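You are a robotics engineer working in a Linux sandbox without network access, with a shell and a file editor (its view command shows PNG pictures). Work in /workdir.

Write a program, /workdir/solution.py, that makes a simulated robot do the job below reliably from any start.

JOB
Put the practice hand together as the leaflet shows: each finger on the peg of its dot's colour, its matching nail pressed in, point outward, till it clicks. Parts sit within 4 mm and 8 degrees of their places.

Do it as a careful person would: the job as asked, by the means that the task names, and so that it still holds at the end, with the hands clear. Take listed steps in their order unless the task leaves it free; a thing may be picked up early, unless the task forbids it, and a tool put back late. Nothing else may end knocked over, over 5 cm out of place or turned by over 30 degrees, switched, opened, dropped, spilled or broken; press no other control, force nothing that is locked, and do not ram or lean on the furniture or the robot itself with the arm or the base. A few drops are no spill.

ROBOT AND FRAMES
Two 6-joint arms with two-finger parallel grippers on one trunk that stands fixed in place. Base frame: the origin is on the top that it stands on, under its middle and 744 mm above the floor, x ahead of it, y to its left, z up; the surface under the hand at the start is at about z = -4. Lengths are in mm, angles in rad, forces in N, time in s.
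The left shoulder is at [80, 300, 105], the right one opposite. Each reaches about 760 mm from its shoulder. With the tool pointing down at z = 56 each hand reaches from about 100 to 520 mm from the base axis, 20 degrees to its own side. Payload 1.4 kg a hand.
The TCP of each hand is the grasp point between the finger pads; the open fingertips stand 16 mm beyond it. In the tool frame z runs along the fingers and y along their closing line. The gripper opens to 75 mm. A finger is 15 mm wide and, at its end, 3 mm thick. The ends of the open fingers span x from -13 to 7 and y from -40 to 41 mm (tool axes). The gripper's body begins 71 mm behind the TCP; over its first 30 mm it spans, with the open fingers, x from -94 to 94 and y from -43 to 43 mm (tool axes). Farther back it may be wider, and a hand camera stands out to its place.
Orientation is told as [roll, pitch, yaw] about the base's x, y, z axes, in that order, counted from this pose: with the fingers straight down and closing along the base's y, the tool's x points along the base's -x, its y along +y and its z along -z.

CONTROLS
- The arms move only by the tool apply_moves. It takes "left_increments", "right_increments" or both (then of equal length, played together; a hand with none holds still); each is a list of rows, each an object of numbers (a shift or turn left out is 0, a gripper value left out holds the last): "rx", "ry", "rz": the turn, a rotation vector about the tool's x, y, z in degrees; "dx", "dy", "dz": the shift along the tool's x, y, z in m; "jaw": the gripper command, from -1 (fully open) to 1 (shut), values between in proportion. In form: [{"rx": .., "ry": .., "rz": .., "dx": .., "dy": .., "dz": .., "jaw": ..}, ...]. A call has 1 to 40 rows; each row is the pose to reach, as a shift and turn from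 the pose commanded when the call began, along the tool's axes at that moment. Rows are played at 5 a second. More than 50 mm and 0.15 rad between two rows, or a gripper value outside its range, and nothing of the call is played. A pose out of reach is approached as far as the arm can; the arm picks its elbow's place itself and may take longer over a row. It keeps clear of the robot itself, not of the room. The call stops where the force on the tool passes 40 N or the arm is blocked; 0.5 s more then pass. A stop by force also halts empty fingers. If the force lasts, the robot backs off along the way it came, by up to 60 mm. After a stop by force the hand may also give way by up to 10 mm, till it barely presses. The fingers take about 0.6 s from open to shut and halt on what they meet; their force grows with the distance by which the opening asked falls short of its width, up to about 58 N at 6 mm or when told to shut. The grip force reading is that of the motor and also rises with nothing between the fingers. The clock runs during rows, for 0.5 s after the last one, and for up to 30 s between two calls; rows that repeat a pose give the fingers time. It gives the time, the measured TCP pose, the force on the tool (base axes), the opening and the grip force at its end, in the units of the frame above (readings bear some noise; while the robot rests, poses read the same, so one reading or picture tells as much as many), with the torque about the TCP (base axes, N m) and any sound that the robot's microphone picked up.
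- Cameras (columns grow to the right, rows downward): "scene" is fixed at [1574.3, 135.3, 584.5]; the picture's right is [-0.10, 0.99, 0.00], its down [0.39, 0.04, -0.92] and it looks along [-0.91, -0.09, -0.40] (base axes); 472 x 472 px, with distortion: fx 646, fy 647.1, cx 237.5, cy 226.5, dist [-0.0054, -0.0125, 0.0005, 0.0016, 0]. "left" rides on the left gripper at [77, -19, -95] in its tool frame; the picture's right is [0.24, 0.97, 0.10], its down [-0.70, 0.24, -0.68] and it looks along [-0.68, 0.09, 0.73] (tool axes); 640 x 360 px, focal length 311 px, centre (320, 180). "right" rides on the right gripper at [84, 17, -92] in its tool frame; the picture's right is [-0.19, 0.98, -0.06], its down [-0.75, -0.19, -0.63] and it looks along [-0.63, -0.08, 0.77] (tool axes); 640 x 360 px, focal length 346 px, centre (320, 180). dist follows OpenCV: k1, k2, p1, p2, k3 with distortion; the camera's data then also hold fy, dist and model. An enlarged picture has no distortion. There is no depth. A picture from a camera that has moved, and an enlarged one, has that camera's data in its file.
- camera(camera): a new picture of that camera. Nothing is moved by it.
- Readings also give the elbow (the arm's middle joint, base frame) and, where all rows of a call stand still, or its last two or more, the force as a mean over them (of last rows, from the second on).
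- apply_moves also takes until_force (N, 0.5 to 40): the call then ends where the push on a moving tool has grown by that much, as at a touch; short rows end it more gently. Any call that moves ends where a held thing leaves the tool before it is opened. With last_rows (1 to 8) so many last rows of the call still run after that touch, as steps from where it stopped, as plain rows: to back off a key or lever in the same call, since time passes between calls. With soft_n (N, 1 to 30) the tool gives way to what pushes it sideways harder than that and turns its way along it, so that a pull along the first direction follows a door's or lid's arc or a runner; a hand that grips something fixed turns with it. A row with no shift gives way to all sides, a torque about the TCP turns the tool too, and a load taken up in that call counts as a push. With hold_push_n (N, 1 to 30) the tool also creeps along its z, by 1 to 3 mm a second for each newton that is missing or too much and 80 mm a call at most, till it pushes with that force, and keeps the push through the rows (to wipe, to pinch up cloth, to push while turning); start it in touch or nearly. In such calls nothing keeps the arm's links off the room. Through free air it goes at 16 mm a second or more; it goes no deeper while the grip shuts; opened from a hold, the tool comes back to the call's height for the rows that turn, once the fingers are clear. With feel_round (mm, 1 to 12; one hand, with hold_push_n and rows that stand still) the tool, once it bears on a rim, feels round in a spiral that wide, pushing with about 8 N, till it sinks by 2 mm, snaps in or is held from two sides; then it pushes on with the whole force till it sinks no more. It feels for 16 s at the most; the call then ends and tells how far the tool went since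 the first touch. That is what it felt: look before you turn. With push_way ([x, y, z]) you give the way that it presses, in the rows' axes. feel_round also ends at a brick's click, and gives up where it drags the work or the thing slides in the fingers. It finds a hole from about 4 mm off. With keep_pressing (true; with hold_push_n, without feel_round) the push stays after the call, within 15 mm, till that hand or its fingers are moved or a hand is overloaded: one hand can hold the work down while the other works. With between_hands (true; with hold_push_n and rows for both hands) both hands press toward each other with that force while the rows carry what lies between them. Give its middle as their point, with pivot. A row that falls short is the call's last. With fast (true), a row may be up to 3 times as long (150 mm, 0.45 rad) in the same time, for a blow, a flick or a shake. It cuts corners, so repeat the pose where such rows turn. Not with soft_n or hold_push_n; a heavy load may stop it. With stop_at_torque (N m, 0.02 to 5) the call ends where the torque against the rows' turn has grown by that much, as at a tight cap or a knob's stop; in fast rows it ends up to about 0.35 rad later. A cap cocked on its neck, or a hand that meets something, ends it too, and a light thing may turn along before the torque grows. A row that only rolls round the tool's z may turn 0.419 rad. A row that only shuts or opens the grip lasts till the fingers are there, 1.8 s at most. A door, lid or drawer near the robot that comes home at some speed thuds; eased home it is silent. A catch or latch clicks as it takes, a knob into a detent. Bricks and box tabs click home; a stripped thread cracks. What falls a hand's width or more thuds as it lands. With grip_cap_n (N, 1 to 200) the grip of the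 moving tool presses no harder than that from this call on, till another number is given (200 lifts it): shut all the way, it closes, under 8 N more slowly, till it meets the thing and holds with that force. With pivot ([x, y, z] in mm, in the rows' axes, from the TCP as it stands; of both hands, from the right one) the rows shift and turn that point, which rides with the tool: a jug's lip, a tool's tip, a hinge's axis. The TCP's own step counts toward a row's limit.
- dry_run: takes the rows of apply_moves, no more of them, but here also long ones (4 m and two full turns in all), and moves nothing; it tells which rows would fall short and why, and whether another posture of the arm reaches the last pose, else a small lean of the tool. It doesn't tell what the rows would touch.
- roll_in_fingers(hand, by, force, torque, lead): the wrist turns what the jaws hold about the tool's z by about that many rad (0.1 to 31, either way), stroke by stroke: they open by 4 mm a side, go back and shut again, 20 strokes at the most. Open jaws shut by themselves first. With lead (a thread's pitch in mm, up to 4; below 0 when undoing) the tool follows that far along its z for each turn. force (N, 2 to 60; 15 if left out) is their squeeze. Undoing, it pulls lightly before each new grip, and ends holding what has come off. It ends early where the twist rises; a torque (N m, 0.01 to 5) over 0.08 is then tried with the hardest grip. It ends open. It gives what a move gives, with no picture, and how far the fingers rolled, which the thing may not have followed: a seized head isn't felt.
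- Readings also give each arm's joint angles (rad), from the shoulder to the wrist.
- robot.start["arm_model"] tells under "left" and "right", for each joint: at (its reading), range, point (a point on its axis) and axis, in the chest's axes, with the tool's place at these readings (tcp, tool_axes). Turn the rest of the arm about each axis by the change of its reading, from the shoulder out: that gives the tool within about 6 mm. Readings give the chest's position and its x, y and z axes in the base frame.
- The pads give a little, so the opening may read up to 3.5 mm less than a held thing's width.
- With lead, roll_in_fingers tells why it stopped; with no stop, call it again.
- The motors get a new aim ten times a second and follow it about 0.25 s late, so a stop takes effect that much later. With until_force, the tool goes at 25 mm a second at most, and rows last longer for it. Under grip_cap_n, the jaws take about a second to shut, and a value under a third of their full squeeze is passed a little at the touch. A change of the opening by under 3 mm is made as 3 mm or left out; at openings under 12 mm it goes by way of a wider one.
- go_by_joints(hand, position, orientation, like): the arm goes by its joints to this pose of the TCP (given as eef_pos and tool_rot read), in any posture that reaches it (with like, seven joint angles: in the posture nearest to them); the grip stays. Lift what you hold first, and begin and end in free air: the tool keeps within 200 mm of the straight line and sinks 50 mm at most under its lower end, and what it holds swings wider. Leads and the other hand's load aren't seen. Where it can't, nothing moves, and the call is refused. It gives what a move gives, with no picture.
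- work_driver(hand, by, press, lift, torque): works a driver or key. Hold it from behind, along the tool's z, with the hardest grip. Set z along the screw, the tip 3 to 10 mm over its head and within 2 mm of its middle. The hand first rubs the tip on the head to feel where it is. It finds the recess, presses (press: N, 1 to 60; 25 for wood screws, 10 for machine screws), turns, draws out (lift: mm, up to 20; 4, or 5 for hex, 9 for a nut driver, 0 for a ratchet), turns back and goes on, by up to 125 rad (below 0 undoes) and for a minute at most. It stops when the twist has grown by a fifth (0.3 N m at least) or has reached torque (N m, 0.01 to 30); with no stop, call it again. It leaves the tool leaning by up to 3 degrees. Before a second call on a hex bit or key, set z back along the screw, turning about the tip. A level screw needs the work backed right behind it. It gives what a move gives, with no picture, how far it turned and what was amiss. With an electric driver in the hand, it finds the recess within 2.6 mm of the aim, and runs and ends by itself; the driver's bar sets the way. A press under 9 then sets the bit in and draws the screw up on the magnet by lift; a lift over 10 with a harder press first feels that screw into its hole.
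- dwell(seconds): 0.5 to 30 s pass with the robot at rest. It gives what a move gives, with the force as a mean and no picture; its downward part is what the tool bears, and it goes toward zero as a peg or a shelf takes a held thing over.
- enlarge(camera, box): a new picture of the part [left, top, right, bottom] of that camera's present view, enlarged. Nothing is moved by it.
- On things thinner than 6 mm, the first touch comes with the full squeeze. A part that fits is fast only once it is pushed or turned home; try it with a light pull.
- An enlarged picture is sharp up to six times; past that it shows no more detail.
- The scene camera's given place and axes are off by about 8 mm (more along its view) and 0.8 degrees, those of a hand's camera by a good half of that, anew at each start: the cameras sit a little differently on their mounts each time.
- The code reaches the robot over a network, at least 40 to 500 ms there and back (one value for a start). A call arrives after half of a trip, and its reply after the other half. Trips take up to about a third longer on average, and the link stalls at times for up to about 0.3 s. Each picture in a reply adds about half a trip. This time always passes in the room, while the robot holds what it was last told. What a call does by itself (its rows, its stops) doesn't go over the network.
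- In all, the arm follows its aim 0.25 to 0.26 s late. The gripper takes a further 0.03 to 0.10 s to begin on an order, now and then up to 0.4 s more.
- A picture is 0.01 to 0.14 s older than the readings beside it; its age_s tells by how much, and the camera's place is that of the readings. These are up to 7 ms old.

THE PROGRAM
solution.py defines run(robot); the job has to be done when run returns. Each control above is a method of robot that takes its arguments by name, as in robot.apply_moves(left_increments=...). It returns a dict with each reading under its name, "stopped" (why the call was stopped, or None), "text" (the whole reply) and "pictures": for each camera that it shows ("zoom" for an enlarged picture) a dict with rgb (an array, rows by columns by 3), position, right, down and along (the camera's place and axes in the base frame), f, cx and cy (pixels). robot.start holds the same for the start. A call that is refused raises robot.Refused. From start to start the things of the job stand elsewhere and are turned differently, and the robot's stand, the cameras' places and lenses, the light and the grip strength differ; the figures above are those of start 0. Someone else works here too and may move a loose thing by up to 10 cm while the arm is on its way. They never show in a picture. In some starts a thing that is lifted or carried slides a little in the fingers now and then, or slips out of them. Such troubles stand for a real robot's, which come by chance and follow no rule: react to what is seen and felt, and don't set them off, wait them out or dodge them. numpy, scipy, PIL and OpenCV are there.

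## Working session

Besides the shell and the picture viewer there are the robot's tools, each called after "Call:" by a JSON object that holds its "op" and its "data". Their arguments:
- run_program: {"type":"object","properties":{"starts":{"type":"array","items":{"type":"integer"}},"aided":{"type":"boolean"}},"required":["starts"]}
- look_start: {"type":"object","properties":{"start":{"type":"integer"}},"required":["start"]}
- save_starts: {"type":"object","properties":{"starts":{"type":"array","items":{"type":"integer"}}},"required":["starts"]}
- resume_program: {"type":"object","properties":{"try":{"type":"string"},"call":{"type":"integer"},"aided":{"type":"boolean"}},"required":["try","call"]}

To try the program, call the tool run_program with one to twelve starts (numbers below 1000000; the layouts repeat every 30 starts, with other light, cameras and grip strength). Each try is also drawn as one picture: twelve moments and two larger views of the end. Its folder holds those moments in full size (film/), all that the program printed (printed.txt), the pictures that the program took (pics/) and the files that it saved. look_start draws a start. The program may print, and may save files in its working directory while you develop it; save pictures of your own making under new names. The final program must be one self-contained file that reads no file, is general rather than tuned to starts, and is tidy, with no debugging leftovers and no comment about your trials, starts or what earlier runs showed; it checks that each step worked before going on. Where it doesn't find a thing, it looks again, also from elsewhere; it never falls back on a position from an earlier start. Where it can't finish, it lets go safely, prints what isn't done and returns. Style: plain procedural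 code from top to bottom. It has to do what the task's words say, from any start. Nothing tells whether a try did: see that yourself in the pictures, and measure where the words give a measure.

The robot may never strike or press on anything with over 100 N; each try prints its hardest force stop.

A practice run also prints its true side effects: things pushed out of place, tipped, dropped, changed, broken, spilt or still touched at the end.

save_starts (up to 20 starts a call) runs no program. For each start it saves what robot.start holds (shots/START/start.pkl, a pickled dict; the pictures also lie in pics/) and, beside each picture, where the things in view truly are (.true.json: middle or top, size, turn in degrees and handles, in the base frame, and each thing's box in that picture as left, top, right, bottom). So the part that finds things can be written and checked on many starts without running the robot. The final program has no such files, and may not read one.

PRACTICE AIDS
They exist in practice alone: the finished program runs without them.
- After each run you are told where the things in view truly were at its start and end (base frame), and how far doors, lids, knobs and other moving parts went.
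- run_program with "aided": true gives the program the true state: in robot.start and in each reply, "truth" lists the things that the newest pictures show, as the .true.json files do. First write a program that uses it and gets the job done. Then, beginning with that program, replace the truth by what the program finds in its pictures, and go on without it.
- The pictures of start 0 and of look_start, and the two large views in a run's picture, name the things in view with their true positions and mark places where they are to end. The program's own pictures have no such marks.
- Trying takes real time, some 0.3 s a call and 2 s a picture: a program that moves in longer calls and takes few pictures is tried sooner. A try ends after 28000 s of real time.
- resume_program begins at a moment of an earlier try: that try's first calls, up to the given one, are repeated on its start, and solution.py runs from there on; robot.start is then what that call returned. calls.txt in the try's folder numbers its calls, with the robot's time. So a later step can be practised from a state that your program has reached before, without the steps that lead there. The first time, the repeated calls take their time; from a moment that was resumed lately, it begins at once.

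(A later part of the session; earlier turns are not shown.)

View /workdir/pics/m.png

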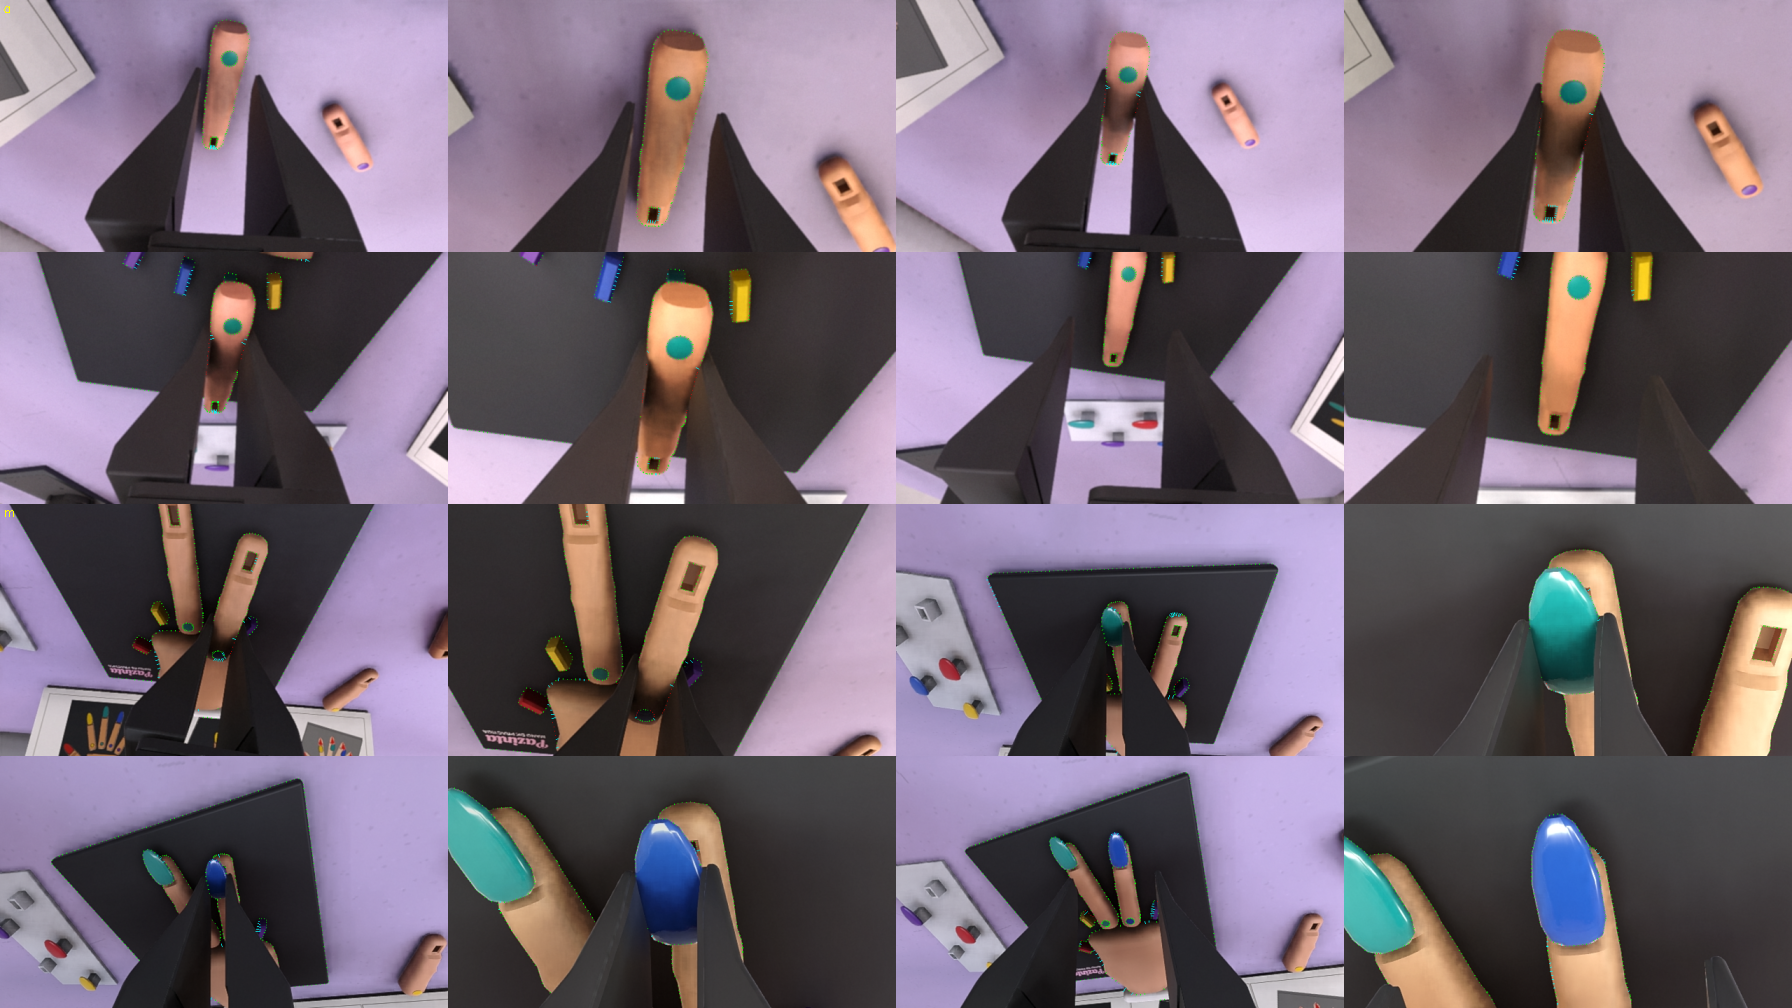

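```bash
cd /workdir; wc -l dev/core/*.py; cat dev/core/10_base.py dev/core/20_shapes.py dev/core/30_arm.py
```

```text
   72 dev/core/10_base.py
  133 dev/core/20_shapes.py
  174 dev/core/30_arm.py
  212 dev/core/40_outline.py
  159 dev/core/45_search.py
  140 dev/core/50_room.py
   69 dev/core/55_move.py
   82 dev/core/60_plan.py
   53 dev/core/70_look.py
   60 dev/core/80_work.py
 1154 total
"""Put the practice hand together: five fingers on their pegs, then five nails into the tips.

The hand cameras find the things by their colours and measure them by their outlines. One Kalman
filter holds where the things lie, how large they are and how far the arms' readings are off, so
the arms are steered in true places. The world frame is the base frame with z = 0 on the table.
"""
import itertools

import cv2
import numpy as np
from scipy.spatial import ConvexHull
from scipy.spatial.distance import cdist
from scipy.spatial.transform import Rotation

HANDS = ('left', 'right')
COLOURS = ('teal', 'blue', 'yellow', 'purple', 'red')  # in the order of the leaflet's steps
DOWN = np.diag([-1.0, 1.0, -1.0, 1.0])  # the tool pointing straight down

ARMS = {}  # hand -> its geometry, its last command and its last readings
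THINGS = {}  # name -> what carries it, its pose on that, and its shape
BELIEF = {}  # the filter: mean 'x', covariance 'cov', and each unknown's 'slot' in them
CHANCE = np.random.default_rng(0)


# ---------------------------------------------------------------- geometry

def pose(rotation, position):
    T = np.eye(4)
    T[:3, :3], T[:3, 3] = rotation, position
    return T


def twist(d):
    """The pose given by a shift and a rotation vector."""
    return pose(cv2.Rodrigues(np.array(d[3:], float))[0], d[:3])


def untwist(T):
    return np.r_[T[:3, 3], Rotation.from_matrix(T[:3, :3]).as_rotvec()]


def at(x=0.0, y=0.0, z=0.0, yaw=0.0):
    return twist([x, y, z, 0, 0, yaw])


def turn(axis, angle):
    return twist(np.eye(6)[3 + axis] * angle)


def scaled(factor):
    return np.diag([factor, factor, factor, 1.0])


def rigid(T):
    """The pose without its scale."""
    return T @ scaled(1 / np.linalg.norm(T[:3, 0]))


def moved(T, points):
    return np.asarray(points, float) @ T[:3, :3].T + T[:3, 3]


def heading(T):
    return np.arctan2(-T[0, 1], T[1, 1])


def unit(v):
    return v / np.linalg.norm(v)


def other_hand(hand):
    return HANDS[hand == HANDS[0]]
# ---------------------------------------------------------------- the kit's shapes, at size 1
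# A finger's origin is the mouth of its socket, a nail's the end of its tab; both point along -y.

PAINT = {'table': (170, 145, 185), 'black': (45, 45, 48), 'jaw': (40, 40, 42),
         'skin': (210, 150, 110), 'slot': (80, 45, 25), 'grey': (185, 185, 185),
         'dim': (125, 122, 122), 'white': (220, 215, 210), 'red': (190, 25, 30), 'yellow': (220, 175, 25),
         'teal': (25, 150, 135), 'blue': (35, 70, 190), 'purple': (95, 35, 160)}
PAINTS = list(PAINT)
FINGER = {'teal': (95.5, 9.82, 51.1), 'blue': (88.5, 9.39, 47.6), 'yellow': (83.5, 9.6, 45.1),
          'purple': (69.5, 8.54, 37.8), 'red': (65.5, 11.22, 35.7)}  # length, half width, knuckle
NAIL = {'teal': 7.5, 'blue': 7.16, 'yellow': 7.35, 'purple': 6.51, 'red': 8.56}  # half width
PEG = {'teal': (-2.13, -11.95, 5), 'blue': (-26.66, -8.91, -9), 'yellow': (22.37, -6.74, 19),
       'purple': (-50.27, -0.57, -25), 'red': (44.26, 36.66, 52)}  # x, y, degrees on the board
PLATE_TOP, PEG_HEIGHT, STAND_FLOOR = 12.0, 11.05, 13.3
SOCKET_FROM_ROOT, SLOT_FROM_TIP, NAIL_BED, TAB_LENGTH = 12.0, 10.5, 12.0, 5.0
FINGER_TOP, NAIL_TOP = 20.9, 9.1
FINGER_SECTION = [(.452, 0), (.787, .1), (.956, .248), (1, .555), (.943, .768), (.785, .902), (.427, 1)]
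NAIL_SECTION = [(.666, 0), (.958, .222), (1, .592), (.937, .774), (.666, .941), (.235, 1)]
NAIL_RINGS = [(8.21, .52, 5.18, 7.98), (6.53, .839, 5, 8.68), (2.52, 1, 5, 9.08), (-7.52, 1, 5, 9.1),
              (-14.53, .823, 4.9, 8.56), (-19.57, .522, 5.08, 7.75), (-21.56, .252, 5.34, 7.07)]
PALM = [(-44.5, 14.6, 14.8), (-55.2, 21.2, 18.5), (-56.2, 48.8, 18.6), (-40.4, 101.4, 16.8),
        (8.1, 99.8, 15.2), (28.6, 67.3, 21.6), (26.4, 14.7, 15.2), (-48.3, 14.6, 25.5),
        (-55.9, 21.7, 27.6), (-56.4, 38, 31.1), (-54.8, 61.4, 33.4), (-47.5, 78.6, 37.2),
        (-40.1, 101.4, 36), (11.3, 102.6, 36.4), (26.5, 67.5, 37.3), (28.1, 40.1, 31.9),
        (26.8, 20, 30.4), (30.3, 14.7, 26.1), (-12.8, 14.7, 30.8), (-44.5, 18.6, 33.7),
        (17.5, 17.4, 32.8), (-11.7, 22.9, 36.7), (-48.3, 49.1, 39.4), (14.6, 50.2, 39.9),
        (-12, 60, 44.3), (-31.8, 102.2, 46.2), (1.2, 99.5, 47.9)]
STEP_PANEL = np.array([(-174, 200), (-105, 190), (-125, 134), (-196, 146)])
PANELS = [('black', [(80, 16), (172, 16), (172, 105), (80, 105)]), ('black', STEP_PANEL),
          ('black', [(-58.6, 109), (38.4, 95.5), (9.4, 17), (-89.6, 36)])]  # x, z on the leaflet's face
PANELS += [('dim', STEP_PANEL + shift) for shift in ((100, 0), (201, 0), (302, 0), (-5, -113))]
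# Cuts through a jaw: z; back x, front x and y of its inner face; the same of its outer face.
JAW = [(16.3, -5, 3.7, .56, -5, 5.64, 2.19), (14.72, -5.7, 6.01, -.06, -6, 6.11, 3),
       (-11.77, -29.11, 11, .75, -25, 6.18, 7.68), (-26.96, -42.97, 8.2, 1.9, -36, 6.52, 13.7),
       (-53.87, -67.89, 10.77, 3.43, -55, 6.27, 25.18), (-66, -78, -20, 4.8, -75, -1.6, 29.8)]
JAW_TIP = 16.3


def solid(corners, paint, trust=0.0, lead=0.0):
    """A convex piece. Its outline weighs `trust` in a fit; it shows through `lead` mm of cover."""
    corners = np.asarray(corners, float)
    faces = np.unique(ConvexHull(corners).equations.round(5), axis=0)
    return dict(corners=corners, faces=faces, paint=PAINTS.index(paint), trust=trust, lead=lead)


def block(*levels):
    """The corners of stacked rectangles, each given as half width, half length and height."""
    return np.array([(i * x, j * y, z) for x, y, z in levels for i in (-1, 1) for j in (-1, 1)])


def rounded_block(x, y, low, high, radius):
    ways = np.array([unit(np.array(w)) for w in itertools.product((0, 1), repeat=3) if any(w)])
    corner = np.array([x, y, (high - low) / 2]) - radius + radius * ways
    return np.vstack([corner * s for s in itertools.product((-1, 1), repeat=3)]) + [0, 0, (low + high) / 2]


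def rings(section, half_width, rows):
    """Cuts through a part, each given as y, share of the width, and lowest and highest z."""
    x, t = np.vstack([section, np.array(section) * [-1, 1]]).T
    return [np.c_[x * share * half_width, x * 0 + y, low + t * (high - low)] for y, share, low, high in rows]


def seat_of(name):
    """The thing that takes this finger or nail, and the part's pose on it."""
    colour, kind = name.split()
    if kind == 'finger':
        x, y, degrees = PEG[colour]
        return 'board', at(x, y, PLATE_TOP, np.radians(degrees))
    y = SOCKET_FROM_ROOT + SLOT_FROM_TIP - FINGER[colour][0]
    return colour + ' finger', at(0, y, NAIL_BED - TAB_LENGTH)


def on_leaflet(x, z):
    return np.array([x, z * np.tan(np.pi / 6) - 99, z])


def finger_shape(colour):
    length, half_width, knuckle = FINGER[colour]
    rows = [(0, .732, 2.12, 16.88), (3.53, .944, 0, 19.72), (11.54, 1, 0, 20.73), (26.13, .943, 0, 18.91),
            (knuckle - 4.94, .915, 0, 18), (knuckle, .963, 0, 18.6), (knuckle + 4.25, .886, 0, 17),
            (length - 21.3, .867, 0, 15.45), (length - 18.9, .847, 0, 12.05), (length - 5, .81, 0, 12.05),
            (length - 1.5, .64, 1.07, 11.08), (length, .378, 3.08, 9.06)]
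    cuts = rings(FINGER_SECTION, half_width, [(SOCKET_FROM_ROOT - r[0],) + r[1:] for r in rows])
    a = np.arange(20) * np.pi / 10
    dot = [(4.18 * np.cos(t), SOCKET_FROM_ROOT - 11.5 + 4.18 * np.sin(t), z)
           for t in a for z in (FINGER_TOP - .63, FINGER_TOP)]
    slot = block((2.34, 4.84, 11.08), (2.34, 4.84, 11.1)) + [0, seat_of(colour + ' nail')[1][1, 3], 0]
    pieces = [solid(np.vstack(pair), 'skin', .6) for pair in zip(cuts, cuts[1:])]
    pieces += [solid(dot, colour, 1, 2), solid(slot, 'slot', .6, 3)]
    rough = [np.vstack([cuts[k][[0, 2, 4, 6, 7, 9, 11, 13]] for k in part]) for part in ((0, 2, 7), (8, 9, 11))]
    return pieces, [solid(corners, 'skin') for corners in rough]


def shape_of(name):
    """A thing's pieces as the cameras see them, and as the arms keep clear of them."""
    colour, kind = name.split()[0], name.split()[-1]
    if kind == 'finger':
        return finger_shape(colour)
    if kind == 'nail':
        pieces = [solid(np.vstack(rings(NAIL_SECTION, NAIL[colour], NAIL_RINGS)), colour, 1),
                  solid(block((1.4, 3.9, 0), (2, 4.5, TAB_LENGTH)), 'white')]
        rough = rings([(1, 0), (1, 1)], NAIL[colour], NAIL_RINGS[::2])
        return pieces, [solid(np.vstack(rough), colour), pieces[1]]
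    if kind == 'board':
        peg = block((3.04, 8.04, 0), (3.04, 8.04, 9), (1.86, 6.86, PEG_HEIGHT))
        pegs = [solid(moved(seat_of(c + ' finger')[1], peg), c, 1) for c in COLOURS]
        palm = solid(PALM, 'skin', .1)
        pieces = [solid(rounded_block(103, 115, 2.1, PLATE_TOP, 2.85), 'black', .4),
                  solid(rounded_block(32.2, 7.1, PLATE_TOP, 52.1, 5.7) + [-14.1, 106.2, 0], 'white', .1)]
        rough = [solid(block((103, 115, 0), (103, 115, PLATE_TOP)), 'black'),
                 solid(block((32, 7, 0), (32, 7, 52)) + [-14, 106, 0], 'white')]
        return pieces + pegs + [palm], rough + pegs + [palm]
    if kind == 'holder':
        plate = solid(rounded_block(45, 97.5, 0, 5.1, 1.3), 'grey', .3)
        return [plate], [solid(block((45, 97.5, 0), (45, 97.5, 5), (40, 84, 23)), 'grey')]
    tent = np.array([(x, y, z) for x in (-210, 210) for y, z in ((-99, 0), (54, 265), (96, 0))])
    panels = [solid([on_leaflet(x, z) - (0, d, 0) for x, z in corners for d in (0, .1)], paint, .1, 2)
              for paint, corners in PANELS]
    return [solid(tent, 'white', .05)] + panels, [solid(tent * [1.04, 1.08, 1.05], 'white')]


def jaw_cuts(opening):
    """The corners of the cuts through both jaws, in the tool frame: jaw, cut, corner, xyz."""
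    cuts = np.array([[(a, y, z), (b, y, z), (c, w, z), (d, w, z)] for z, a, b, y, c, d, w in JAW])
    cuts = cuts + [0, opening / 2, 0]
    return np.array([cuts, cuts * [1, -1, 1]])


def jaw_shape(opening):
    return [solid(np.vstack(pair), 'jaw', 1.0 if pair[1][0, 2] > -60 else 0.0)
            for jaw in jaw_cuts(opening) for pair in zip(jaw, jaw[1:])]


# ---------------------------------------------------------------- the arms
# A posture is: azimuth, shoulder (from upright), elbow, wrist pitch, wrist side, roll.

USEFUL_RANGE = [-2, -0.4, 0.2, -0.5, -1.1, -3], [2, 2, 3, 2, 1.1, 3]  # elbow bent, hand over the table


def read_tool(reply, hand):
    rotation = Rotation.from_euler('xyz', reply[hand + '_tool_rot']).as_matrix()
    return pose(rotation, reply[hand + '_eef_pos']) @ DOWN


def describe_arm(start, hand):
    model = start['arm_model'][hand]
    lift = np.array([0, 0, start['chest position'][2]])
    point, axis = np.array(model['point']) + lift, np.array(model['axis'])
    tool = pose(np.array(model['tool_axes']).T, np.array(model['tcp']) + lift)
    wrist = point[6] + axis[6] * ((point[5] - point[6]) @ axis[6])
    arm = dict(foot=np.r_[point[0, :2], point[1, 2]], out=np.linalg.norm(point[1, :2] - point[0, :2]),
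               lengths=np.linalg.norm([point[3] - point[1], point[4] - point[3], wrist - point[4]], axis=1),
               wrist=moved(np.linalg.inv(tool), wrist))
    used = [0, 1, 3, 4, 5, 6]
    sense = np.sign([axis[0, 2], 1, 1, 1, axis[5] @ np.cross(wrist - point[4], axis[4]), -axis[6] @ tool[:3, 2]])
    room = np.array(model['range'])[used] - np.array(model['at'])[used, None]
    arm['range'] = np.clip(np.sort(posture(arm, tool)[:, None] + sense[:, None] * room).T, *USEFUL_RANGE).T
    picture = start['pictures'][hand]
    axes = Rotation.from_matrix(np.c_[picture['right'], picture['down'], picture['along']]).as_matrix()
    arm['mount'] = np.linalg.inv(read_tool(start, hand)) @ pose(axes, picture['position'])
    return arm


def posture(arm, tool, stretch=False):
    """The posture in which the arm reads this tool pose. If it is too far: None, or the arm stretched."""
    wrist = moved(tool, arm['wrist']) - arm['foot']
    azimuth = np.arctan2(wrist[1], wrist[0])
    flat = at(yaw=-azimuth)[:3, :3]
    (r, _, z), (x, _, along) = flat @ wrist, (flat @ tool[:3, :3]).T
    upper, fore, neck = arm['lengths']
    side, slope = np.arcsin(np.clip(along[1], -1, 1)), np.pi - np.arctan2(along[0], -along[2])
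    r, z = r - arm['out'] - neck * np.sin(slope), z - neck * np.cos(slope)
    span = np.hypot(r, z)
    if stretch:
        span = min(span, upper + fore - 0.01)
    if not abs(upper - fore) < span < upper + fore:
        return None
    shoulder = np.arctan2(r, z) - np.arccos((upper ** 2 + span ** 2 - fore ** 2) / (2 * upper * span))
    elbow = np.pi - np.arccos((upper ** 2 + fore ** 2 - span ** 2) / (2 * upper * fore))
    x = x @ (turn(1, slope) @ turn(0, -side))[:3, :3]
    return np.array([azimuth, shoulder, elbow, slope - shoulder - elbow, side, np.arctan2(-x[1], x[0])])


def skeleton(arm, q):
    """The tool pose of a posture, and a point on each joint's axis with that axis."""
    T = at(*arm['foot'], q[0])
    points, axes = [T[:3, 3]], [T[:3, 2]]
    T = T @ at(arm['out'])
    for angle, length in zip(q[1:4], arm['lengths']):
        points.append(T[:3, 3])
        axes.append(T[:3, 1])
        T = T @ twist([length * np.sin(angle), 0, length * np.cos(angle), 0, angle, 0])
    T = T @ turn(0, -q[4])
    tool = T @ at(yaw=-q[5]) @ at(*-arm['wrist'])
    return tool, np.array(points + [T[:3, 3]] * 2), np.array(axes + [-T[:3, 0], -T[:3, 2]])


def weight_torque(points, axes, place):
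    """The torque on each joint, in N m, of one newton that pulls down at a place."""
    lever = place - points
    return (lever[:, 0] * axes[:, 1] - lever[:, 1] * axes[:, 0]) / 1000


def true_skeleton(hand, q, x=None):
    """Where the arm truly is when it reads this posture."""
    arm, error = ARMS[hand], unknowns(hand, x)
    tool, points, axes = skeleton(arm, q)
    loads = ((1, 10, (points[1] + points[2]) / 2), (2, 10, (points[2] + points[3]) / 2),
             (3, 4, points[4]), (5, 8, moved(tool, (-35, 0, -100))))
    torque = sum(n * weight_torque(points, axes, place) * (np.arange(6) <= joint) for joint, n, place in loads)
    tool, points, axes = skeleton(arm, q + error[JOINTS] + np.repeat(FLEX + error[SAG], 3) * torque)
    stand = at(*arm['foot']) @ twist(error[BASE]) @ at(*-arm['foot'])
    return stand @ tool @ twist(error[WOBBLE]), moved(stand, points), axes


def tool_now(hand):
    return true_skeleton(hand, ARMS[hand]['q'])[0]


def within_range(arm, q, spare):
    return q is not None and (q > arm['range'][:, 0] + spare).all() and (q < arm['range'][:, 1] - spare).all()


def reach(hand, tool, spare=0.04):
    """The posture that truly puts the tool at a pose, or None if the joints cannot take it."""
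    arm, guess = ARMS[hand], tool
    for _ in range(3):
        q = posture(arm, guess, stretch=True)
        if not within_range(arm, q, -0.25):
            return None
        guess = tool @ np.linalg.inv(true_skeleton(hand, q)[0]) @ guess
    q = posture(arm, guess)
    return q if within_range(arm, q, spare) else None


# ---------------------------------------------------------------- what is believed

# An arm's unknown errors: joint zeros, stand, sag, camera bracket, and what is left in one posture.
JOINTS, BASE, SAG, LENS, WOBBLE = slice(0, 6), slice(6, 12), slice(12, 14), slice(14, 20), slice(20, 26)
FLEX = np.array([0.001, 0.014])  # rad per N m, of the large joints and of the wrist
WOBBLE_SPREAD = [.4, .4, .3, .002, .002, .0025]
ARM_SPREAD = ([.01, .012, .012, .045, .03, .04] + [10, 6, 8, .005, .017, .004] + [.0004, .003]
              + [3.5, 3.5, 6, .004, .004, .004] + WOBBLE_SPREAD)
PARTS = [colour + kind for kind in (' finger', ' nail') for colour in COLOURS]
NAMES = ['board', 'holder', 'leaflet'] + PARTS
SHAPES = {name: shape_of(name) for name in NAMES}


def begin_belief():
    spreads = {'left': ARM_SPREAD, 'right': ARM_SPREAD, 'size': [.05, .05], **{name: [0] * 6 for name in NAMES}}
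    ends = np.cumsum([len(s) for s in spreads.values()])
    BELIEF['slot'] = {key: np.arange(end - len(s), end) for (key, s), end in zip(spreads.items(), ends)}
    BELIEF['x'] = np.zeros(ends[-1])
    BELIEF['cov'] = np.diag(np.concatenate(list(spreads.values())) ** 2)
    BELIEF['floor'] = TALLEST
    THINGS.clear()


def unknowns(key, x=None):
    return (BELIEF['x'] if x is None else x)[BELIEF['slot'][key]]


def size_of(name, x=None):
    """The kit has one size, the leaflet another."""
    return 1 + unknowns('size', x)[int(name == 'leaflet')]


def restart(slot, spread):
    BELIEF['x'][slot] = BELIEF['cov'][slot] = BELIEF['cov'][:, slot] = 0
    BELIEF['cov'][slot, slot] = np.square(spread)


def put(name, parent, local, spread):
    """Believe that a thing has this pose on the table (parent None), on a thing or in a hand."""
    THINGS[name] = dict(parent=parent, local=local)
    restart(BELIEF['slot'][name], spread)


def loosen(name, spread):
    slot = BELIEF['slot'][name]
    BELIEF['cov'][slot, slot] += np.square(spread)


def local_pose(name, x=None):
    return THINGS[name]['local'] @ twist(unknowns(name, x))


def place_of(name, x=None):
    """The map from a thing's shape to the world: its pose, with the kit's size."""
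    parent, local = THINGS[name]['parent'], local_pose(name, x)
    if parent in NAMES:
        return place_of(parent, x) @ local
    if parent in HANDS:
        local = true_skeleton(parent, ARMS[parent]['q'], x)[0] @ local
    return local @ scaled(size_of(name, x))


def carriers(name):
    """The thing itself and all that carries it."""
    return [name] + carriers(THINGS[name]['parent']) if name in THINGS else [name] if name else []


def riders(name):
    """The thing itself and all that it carries."""
    return [other for other in THINGS if name in carriers(other)]
```

```bash
cd /workdir; cat dev/core/40_outline.py dev/core/45_search.py
```

```text
# ---------------------------------------------------------------- measuring by outlines

def tones(rgb):
    """Two hues and a brightness, whose differences do not depend on the light."""
    r, g, b = np.moveaxis(np.log(np.asarray(rgb, np.float32) + 14), -1, 0)
    return np.stack([(r - b) * .707, (r + b - 2 * g) * .408, (r + g + b) * .2], -1)


TONE = tones(list(PAINT.values()))


def pixels(picture, points):
    """Where points of the camera's frame show in a picture."""
    return points[..., :2] / np.maximum(points[..., 2:], 1) * picture['f'] + picture['middle']


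def rays(picture, uv):
    return np.c_[(uv - picture['middle']) / picture['f'], np.ones(len(uv))]


def camera_pose(view, x=None):
    hand = view['hand']
    return true_skeleton(hand, view['q'], x)[0] @ ARMS[hand]['mount'] @ twist(unknowns(hand, x)[LENS])


def in_camera(view, name, x=None):
    if name == 'jaws':
        return np.linalg.inv(ARMS[view['hand']]['mount'] @ twist(unknowns(view['hand'], x)[LENS]))
    return np.linalg.solve(camera_pose(view, x), place_of(name, x))


def develop(picture):
    return dict(rgb=picture['rgb'], f=picture['f'], middle=np.array([picture['cx'], picture['cy']]) - 0.5,
                size=np.array(picture['rgb'].shape[1::-1]))


def take_view(robot, hand):
    arm = ARMS[hand]
    restart(BELIEF['slot'][hand][WOBBLE], WOBBLE_SPREAD)
    picture = develop(robot.camera(camera=hand)['pictures'][hand])
    return dict(hand=hand, q=arm['q'], jaws=jaw_shape(arm['opening']), pictures=[picture])


def enlarge(robot, view, middle, half_height):
    """Add to a view the enlarged picture around a pixel."""
    size = view['pictures'][0]['size']
    half = size / size[1] * np.clip(half_height, size[1] / 12, size[1] / 2)
    middle = np.clip(middle, half, size - half)
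    box = [int(round(v)) for v in np.r_[middle - half, middle + half]]
    view['pictures'].append(develop(robot.enlarge(camera=view['hand'], box=box)['pictures']['zoom']))


def enlarge_on(robot, view, points, border):
    """Add to a view the enlarged picture that holds some places, with a border in mm."""
    picture, seen = view['pictures'][0], moved(np.linalg.inv(camera_pose(view)), points)
    uv = pixels(picture, seen)
    half = np.ptp(uv, axis=0) / 2 + border * picture['f'] / max(seen[:, 2].mean(), 50)
    enlarge(robot, view, (uv.min(0) + uv.max(0)) / 2, max(half[0] * 9 / 16, half[1]))


def pieces_shown(picture, bodies):
    """The pieces of bodies, each (pieces, pose in the camera), that lie in a picture's field."""
    shown = []
    for index, (pieces, T) in enumerate(bodies):
        back = np.linalg.inv(T)
        for piece in pieces:
            seen = moved(T, piece['corners'])
            uv = pixels(picture, seen)
            if seen[:, 2].max() > 15 and (uv.max(0) > 0).all() and (uv.min(0) < picture['size']).all():
                shown.append((index, piece, back, uv, seen[:, 2]))
    return shown


def first_hits(picture, uv, shown):
    """The paint, the owner and the depth of what each of these pixels shows."""
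    way, depth = rays(picture, uv), np.full(len(uv), np.inf)
    paint, owner = np.zeros(len(uv), int), np.full(len(uv), -1)
    for index, piece, back, corners, _ in shown:
        near = np.flatnonzero(((uv >= corners.min(0)) & (uv <= corners.max(0))).all(1))
        if len(near):
            slope = way[near] @ (piece['faces'][:, :3] @ back[:3, :3]).T + 1e-12
            cut = -(piece['faces'] @ back[:, 3]) / slope
            enter, leave = np.where(slope < 0, cut, 0).max(1), np.where(slope > 0, cut, np.inf).min(1)
            hit = (enter < leave) & (enter - piece['lead'] < depth[near])
            near = near[hit]
            depth[near], paint[near], owner[near] = enter[hit] - piece['lead'], piece['paint'], index
    return paint, owner, depth


def outline(picture, bodies, wanted):
    """Points along the visible outlines of the first `wanted` bodies, each (pieces, pose in the camera).

    A row holds: the point on its body, its pixel, the outward normal, the body, the trust, and
    the paints inside and outside.
    """
    shown, rows = pieces_shown(picture, bodies), [np.zeros((0, 10))]
    for index, piece, _, uv, depth in shown:
        if index >= wanted or piece['trust'] == 0:
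            continue
        i = cv2.convexHull(uv.astype(np.float32), returnPoints=False)[:, 0]
        j = np.roll(i, -1)
        length = np.linalg.norm(uv[j] - uv[i], axis=1) * (np.minimum(depth[i], depth[j]) > 10)
        begin = np.r_[0, np.cumsum(length)]
        step = np.clip(begin[-1] / 20, 2, 6)
        along = np.arange(step / 2, begin[-1], step)
        side = np.searchsorted(begin, along, side='right') - 1
        i, j, share = i[side], j[side], (along - begin[side]) / length[side]
        run = uv[j] - uv[i]
        deep = (share * depth[i] / (share * depth[i] + (1 - share) * depth[j]))[:, None]
        rows.append(np.c_[piece['corners'][i] * (1 - deep) + piece['corners'][j] * deep,
                          uv[i] + share[:, None] * run, run[:, ::-1] * [1, -1] / length[side, None],
                          np.tile([index, piece['trust'], piece['paint']], (len(i), 1))])
    rows = np.vstack(rows)
    rows = rows[((rows[:, 3:5] > 4) & (rows[:, 3:5] < picture['size'] - 5)).all(1)]
    probes = np.vstack([rows[:, 3:5] + k * rows[:, 5:7] for k in (-1.0, 0.3, 2.5)])
    paint, owner, _ = (a.reshape(3, -1) for a in first_hits(picture, probes, shown))
    keep = (owner[0] == rows[:, 7]) & (paint[0] == rows[:, 9]) & (paint[1] == paint[2])
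    keep &= np.linalg.norm(TONE[paint[0]] - TONE[paint[2]], axis=1) > 0.12
    return np.c_[rows, paint[2]][keep]


def edges(soft, rows, span):
    """How far along its normal each outline point's edge shows, in pixels, and how clearly."""
    steps, each = np.arange(-span - 4, span + 5), np.arange(len(rows))
    grid = (rows[:, None, 3:5] + steps[:, None] * rows[:, None, 5:7]).astype(np.float32)
    rgb = cv2.remap(soft, grid, None, cv2.INTER_LINEAR, borderMode=cv2.BORDER_REPLICATE)
    contrast = TONE[rows[:, 9].astype(int)] - TONE[rows[:, 10].astype(int)]
    level = np.einsum('nsk,nk->ns', tones(rgb), contrast / (contrast ** 2).sum(1, keepdims=True))
    level = (level[:, :-2] + level[:, 1:-1] + level[:, 2:]) / 3
    fall = level[:, 1:-5] - level[:, 5:-1]
    best = np.argmax(fall * (1 - 0.4 * (steps[4:-4] / span) ** 2), axis=1)
    near = rgb[each[:, None], best[:, None] + np.arange(9)]
    level = np.einsum('nsk,nk->ns', near, near[:, 1:3].mean(1) - near[:, 6:8].mean(1))
    slope = level[:, :-2] - level[:, 2:]
    peak = np.argmax(slope[:, 1:-1], axis=1) + 1
    a, b, c = slope[each, peak - 1], slope[each, peak], slope[each, peak + 1]
    offset = best - span + peak - 3 + np.clip(0.5 * (a - c) / np.minimum(a - 2 * b + c, -1e-6), -1, 1)
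    strength = fall[each, best] * (best > 0) * (best < 2 * span)
    return offset, np.where(strength > 0.2, np.minimum(2 * strength, 1), 0)


def sensitivity(view, name):
    """The unknowns that move a thing in a camera's frame, and how each changes its pose there."""
    keys = {view['hand']} if name == 'jaws' else {view['hand'], 'size', *carriers(name)}
    slot = np.sort(np.concatenate([BELIEF['slot'][key] for key in keys]))
    nudged = BELIEF['x'] + 1e-5 * np.eye(len(BELIEF['x']))[slot]
    change = np.array([in_camera(view, name, x) for x in nudged]) - in_camera(view, name)
    return slot, change[:, :3].reshape(-1, 12).T / 1e-5


def scene_of(view, names, x=None):
    return [(view['jaws'] if name == 'jaws' else SHAPES[name][0], in_camera(view, name, x)) for name in names]


def doubt_of(view, name):
    """How far, in mm, a thing may show from where it is expected in a view."""
    slot, link = sensitivity(view, name)
    corners = corners_of(name)
    J = np.einsum('ijs,nj->nis', link.reshape(3, 4, -1)[:2], np.c_[corners, np.ones(len(corners))])
    return 1 + 2.5 * np.sqrt(((J @ BELIEF['cov'][np.ix_(slot, slot)]) * J).sum((1, 2)).mean())


def fit(view, names, doubt, guess=None):
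    """Fit things to a view, from the belief or a guess that has them up to `doubt` mm off.

    Gives the new mean and covariance, and the share of each thing's outline that was found.
    """
    start, cov = BELIEF['x'], BELIEF['cov']
    x, links = start if guess is None else guess, [sensitivity(view, name) for name in names]
    bodies = names + [other for other in ['jaws', *THINGS] if other not in names]
    softs = [cv2.GaussianBlur(p['rgb'].astype(np.float32), (0, 0), 0.8) for p in view['pictures']]
    for width in [doubt] + [w for w in doubt * 0.62 ** np.arange(12) if w > 0.5] + [0.4, 0.4]:
        scene = scene_of(view, bodies, x)
        H, g, tally = np.zeros_like(cov), np.zeros_like(x), np.zeros((len(names), 2))
        for picture, soft in zip(view['pictures'], softs):
            found = outline(picture, scene, len(names))
            for index, (slot, link) in enumerate(links):
                rows = found[found[:, 7] == index]
                if not len(rows):
                    continue
                seen = moved(scene[index][1], rows[:, :3])
                zoom = picture['f'] / seen[:, 2]
                trust = rows[:, 8] * np.where((rows[:, 2] < 4.5) & (names[index] != 'jaws'), 0.5, 1)
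                noise = np.hypot(0.5, 0.1 * zoom / trust)
                span = int(np.clip(np.median(np.maximum(width * zoom, 2.5 * noise)), 3, 90))
                offset, clear = edges(soft, rows, span)
                weight = 0.1 * clear * trust / noise ** 2
                weight /= (1 + (offset / np.maximum(1.5 * noise, 0.5 * span * (width > 0.5))) ** 2) ** 2
                normal = rows[:, 5:7]
                slope = zoom[:, None] * np.c_[normal, -(normal * seen[:, :2]).sum(1) / seen[:, 2]]
                J = (slope[:, :, None] * np.c_[rows[:, :3], np.ones(len(rows))][:, None]).reshape(-1, 12) @ link
                H[np.ix_(slot, slot)] += J.T @ (J * weight[:, None])
                g[slot] += J.T @ (weight * offset)
                tally[index] += trust @ ((clear > 0) & (abs(offset) < 2.2 * noise)), trust.sum()
        gain = np.linalg.solve(np.eye(len(x)) + cov @ H, cov)
        x = start + gain @ (g + H @ (x - start))
    shares = {name: good / count for name, (good, count) in zip(names, tally) if count > 8}
    return x, (gain + gain.T) / 2, shares


def measure(view, names, doubt=None, least=0.5):
    """Update the belief by those of the things that a view confirms, and give their names."""
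    names = list(names)
    while names:
        x, cov, shares = fit(view, names, doubt or min(max(doubt_of(view, name) for name in names), 25))
        if all(share >= least for share in shares.values()):
            BELIEF.update(x=x, cov=cov)
            return list(shares)
        names.remove(min(shares, key=shares.get))
    return []


# ---------------------------------------------------------------- finding things by their colours

ALIKE = {'jaw': 'black', 'dim': 'black', 'white': 'grey', 'slot': 'skin'}
KIND = np.array([PAINTS.index(ALIKE.get(paint, paint)) for paint in PAINTS])
VIVID, HIDDEN = [PAINTS.index(colour) for colour in COLOURS], len(PAINTS)
FLOORS = {None: 0.0, 'board': PLATE_TOP, 'holder': 5.1}  # what a part may lie on, and its height
# A thing is looked for at patches of one paint: their middles on the thing, and their areas in mm2.
MARKS = {'board': [(-14, 57, 35)], 'holder': [(0, 0, 5)], 'leaflet': [on_leaflet(126, 70), on_leaflet(-20, 70)]}
AREAS = {'board': (3000, 20000), 'holder': (5000, 30000), 'leaflet': (400, 8000),
         'finger': (500, 6000), 'nail': (60, 1200)}


def sharpen(view):
    """Join a view's enlarged pictures into one large picture with the colours of the whole."""
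    whole = view['pictures'][0]
    large = dict(f=3 * whole['f'], middle=3 * whole['middle'] + 1, size=3 * whole['size'])
    rgb = cv2.resize(whole['rgb'], None, fx=3, fy=3)
    large['rgb'] = rgb.copy()
    for tile in view['pictures'][1:]:
        zoom = large['f'] / tile['f']
        paste = np.c_[zoom * np.eye(2), large['middle'] - zoom * tile['middle']]
        part, cover = (cv2.warpAffine(image, paste, rgb.shape[1::-1])
                       for image in (tile['rgb'], np.full(tile['rgb'].shape[:2], 255, np.uint8)))
        part, inside = part[cover == 255], cover == 255
        large['rgb'][inside] = np.minimum(part * np.median((rgb[inside] + 1.0) / (part + 1.0), axis=0), 255)
    view['pictures'] = [large]
    return view


def kinds_seen(view):
    """The kind of paint that each pixel shows, in the light that the table tells. The jaws hide some."""
    picture = view['pictures'][0]
    tone = tones(cv2.GaussianBlur(picture['rgb'], (0, 0), 1.0))
    some, table = tone[::8, ::8].reshape(-1, 3), TONE[0]
    for _ in range(4):
        table = np.average(some, 0, np.exp(-(((some - table) / [.1, .07, .3]) ** 2).sum(1)) + 1e-9)
    glossy = tones(np.array([PAINT[colour] for colour in COLOURS]) * 0.85 + 55)
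    known = np.vstack([TONE, glossy]) + np.float32((table - TONE[0]) * [.5, .3, 1])
    known[0] = table
    kinds = np.r_[KIND, VIVID][np.argmax(tone @ known.T - (known ** 2).sum(1) / 2, axis=2)].astype(np.uint8)
    for *_, uv, _ in pieces_shown(picture, scene_of(view, ['jaws'])):
        cv2.fillConvexPoly(kinds, cv2.convexHull(uv.astype(np.int32)), HIDDEN)
    return kinds


def overview(robot, hand):
    """A view that is sharp all over, for finding things."""
    view = take_view(robot, hand)
    size = view['pictures'][0]['size']
    for tile in itertools.product((1, 3, 5), repeat=2):
        enlarge(robot, view, size * tile / 6, size[1] / 6)
    view['kinds'] = kinds_seen(sharpen(view))
    return view


def pattern(name, lie, ground):
    """Points on and around a thing that lies like this, seen from above, and their kinds of paint."""
    lens, above = dict(f=2000, middle=np.full(2, 500), size=np.full(2, 1000)), DOWN @ at(z=-2000)
    bodies = [(SHAPES[name][0], above @ lie)]
    bodies += [(SHAPES[other][0], above @ lie @ np.linalg.solve(place_of(name), place_of(other)))
               for other in riders(name) if other != name]
    corners = pixels(lens, moved(above @ lie, corners_of(name)))
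    step = max(np.ptp(corners, axis=0).max() / 90, 1)
    grid = np.stack(np.meshgrid(*map(np.arange, corners.min(0) - 12 * step, corners.max(0) + 12 * step, [step] * 2)), -1)
    paint, owner, depth = first_hits(lens, grid.reshape(-1, 2), pieces_shown(lens, bodies))
    points = moved(np.linalg.inv(above), rays(lens, grid.reshape(-1, 2)) * np.minimum(depth, 2000)[:, None])
    away = cv2.distanceTransform((owner < 0).astype(np.uint8).reshape(grid.shape[:2]), cv2.DIST_L2, 3).ravel()
    kinds = np.where(owner < 0, ground, KIND[paint])
    groups = np.where(np.isin(kinds, VIVID), VIVID[0], kinds)
    usable = (owner >= 0) | ((away > 5 / step) & (away < 5 / step + 5) & (name != 'leaflet'))
    picks = [CHANCE.choice(np.flatnonzero(usable & (groups == group)), 80) for group in np.unique(groups[usable])]
    return points[picks, :], kinds[np.array(picks)]


def likeness(view, points, kinds, spots):
    """How well a pattern fits a view at each of some spots: x, y, z, yaw and size."""
    flat = (points[..., 0] + 1j * points[..., 1]).ravel() * np.exp(1j * spots[:, 3:4])
    world = np.stack([flat.real, flat.imag, points[..., 2].ravel() + 0 * flat.real], -1) * spots[:, None, 4:]
    uv = pixels(view['pictures'][0], moved(np.linalg.inv(camera_pose(view)), world + spots[:, None, :3]))
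    seen = cv2.remap(view['kinds'], uv.astype(np.float32), None, cv2.INTER_NEAREST, borderValue=HIDDEN)
    seen = seen.reshape(-1, *kinds.shape)
    shares = (seen == kinds).mean(2) / np.maximum((seen != HIDDEN).mean(2), 0.6)
    return (shares + 0.05).prod(1) ** (1 / len(kinds)) - 0.05


def blobs(view, name, kind, areas):
    """The patches of a kind of paint that may be this thing: their pixel and what lies under them."""
    picture, camera = view['pictures'][0], camera_pose(view)
    mask = cv2.morphologyEx((view['kinds'] == kind).astype(np.uint8), cv2.MORPH_OPEN, np.ones((3, 3)))
    _, _, stats, middles = cv2.connectedComponentsWithStats(mask)
    fall = np.maximum(-rays(picture, middles) @ camera[2, :3], 0.01)
    area = stats[:, cv2.CC_STAT_AREA] * (camera[2, 3] / picture['f']) ** 2 / fall ** 3
    middles = middles[(area > areas[0]) & (area < areas[1])]
    others = [other for other in THINGS if name in PARTS and other not in riders(name)]
    paints, owners, _ = first_hits(picture, middles, pieces_shown(picture, scene_of(view, others)))
    under = [(middle, (others + [None])[owner], KIND[paint]) for middle, paint, owner in zip(middles, paints, owners)]
    return [patch for patch in under if patch[1] in FLOORS and patch[2] != kind]


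def best_spot(view, model, spots, spread):
    """Breed spots from those where a pattern fits best. Gives the best one and how well it fits."""
    for shrink in (1, 1, 1, 0.8, 0.6, 0.4, 0.3, 0.2, 0):
        scores = likeness(view, *model, spots)
        best = spots[np.argsort(-scores)[:5]]
        spots = np.vstack([best, CHANCE.normal(np.repeat(best, 20, axis=0), spread * shrink)])
        if scores.max() < 0.5 - 0.4 * shrink:
            break
    return best[0], scores.max()


def lies(name, parent):
    """The poses in which a thing may rest on a level top."""
    if name.endswith('nail'):
        return [at(z=STAND_FLOOR - FLOORS[parent])] if parent == 'holder' else [at(z=1) @ turn(0, 0.26)]
    return [np.eye(4)]


def likely_places(view, name):
    """Where a view may show a thing, the likeliest first: what it lies on, and its pose."""
    colour, sort = name.split()[0], name.split()[-1]
    camera, size = camera_pose(view), size_of(name)
    spread = np.array([4, 4, 0, 0.1, 0.01] if name in PARTS else [14, 14, 0, 0.1, 0.02])
    kind = PAINTS.index({'nail': colour, 'holder': 'grey'}.get(sort, 'skin'))
    patches, places = blobs(view, name, kind, AREAS[sort]), []
    for parent, ground in dict.fromkeys(patch[1:] for patch in patches):
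        for lie in lies(name, parent):
            model, marks = pattern(name, lie, ground), moved(lie, MARKS.get(name) or [middle_of(name)])
            for middle in (patch[0] for patch in patches if patch[1:] == (parent, ground)):
                way, spots = camera[:3, :3] @ rays(view['pictures'][0], middle[None])[0], []
                for mark, yaw in itertools.product(marks, np.arange(36) * np.pi / 18):
                    mark = moved(at(z=FLOORS[parent], yaw=yaw), mark) * size
                    x, y, _ = camera[:3, 3] + way * (mark[2] - camera[2, 3]) / way[2] - mark
                    spots.append([x, y, FLOORS[parent] * size, yaw, size])
                spot, score = best_spot(view, model, np.array(spots), spread)
                for flip in (0, np.pi) if name in PARTS else (0,):
                    places.append((score, parent, at(*spot[:4]) @ scaled(size) @ at(*marks[0], flip) @ at(*-marks[0]) @ lie))
    return [place[1:] for place in sorted(places, key=lambda place: -place[0])[:6] if place[0] > 0.58]


def find(view, name):
    """Look for a thing all over a view, and believe the place that its outline fits best."""
    belief, things = dict(BELIEF), dict(THINGS)
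    best = (0.7 if name in PARTS else 0.55), belief, things
    for parent, T in likely_places(view, name):
        BELIEF.update(x=belief['x'].copy(), cov=belief['cov'].copy())
        local = np.linalg.solve(place_of(parent), T) if parent else rigid(T)
        if not (name in THINGS and THINGS[name]['parent'] == parent
                and abs(moved(T - place_of(name), corners_of(name))).max() < doubt_of(view, name) + 2):
            put(name, parent, local, [60, 60, .2, .002, .002, .3])
        guess = BELIEF['x'].copy()
        guess[BELIEF['slot'][name]] = untwist(np.linalg.solve(THINGS[name]['local'], local))
        x, cov, shares = fit(view, [name], 5 if name in PARTS else 20, guess)
        if shares.get(name, 0) > best[0]:
            best = shares[name], dict(x=x, cov=cov), dict(THINGS)
        THINGS.clear()
        THINGS.update(things)
    BELIEF.update(best[1])
    THINGS.update(best[2])
    return best[2] is not things
```

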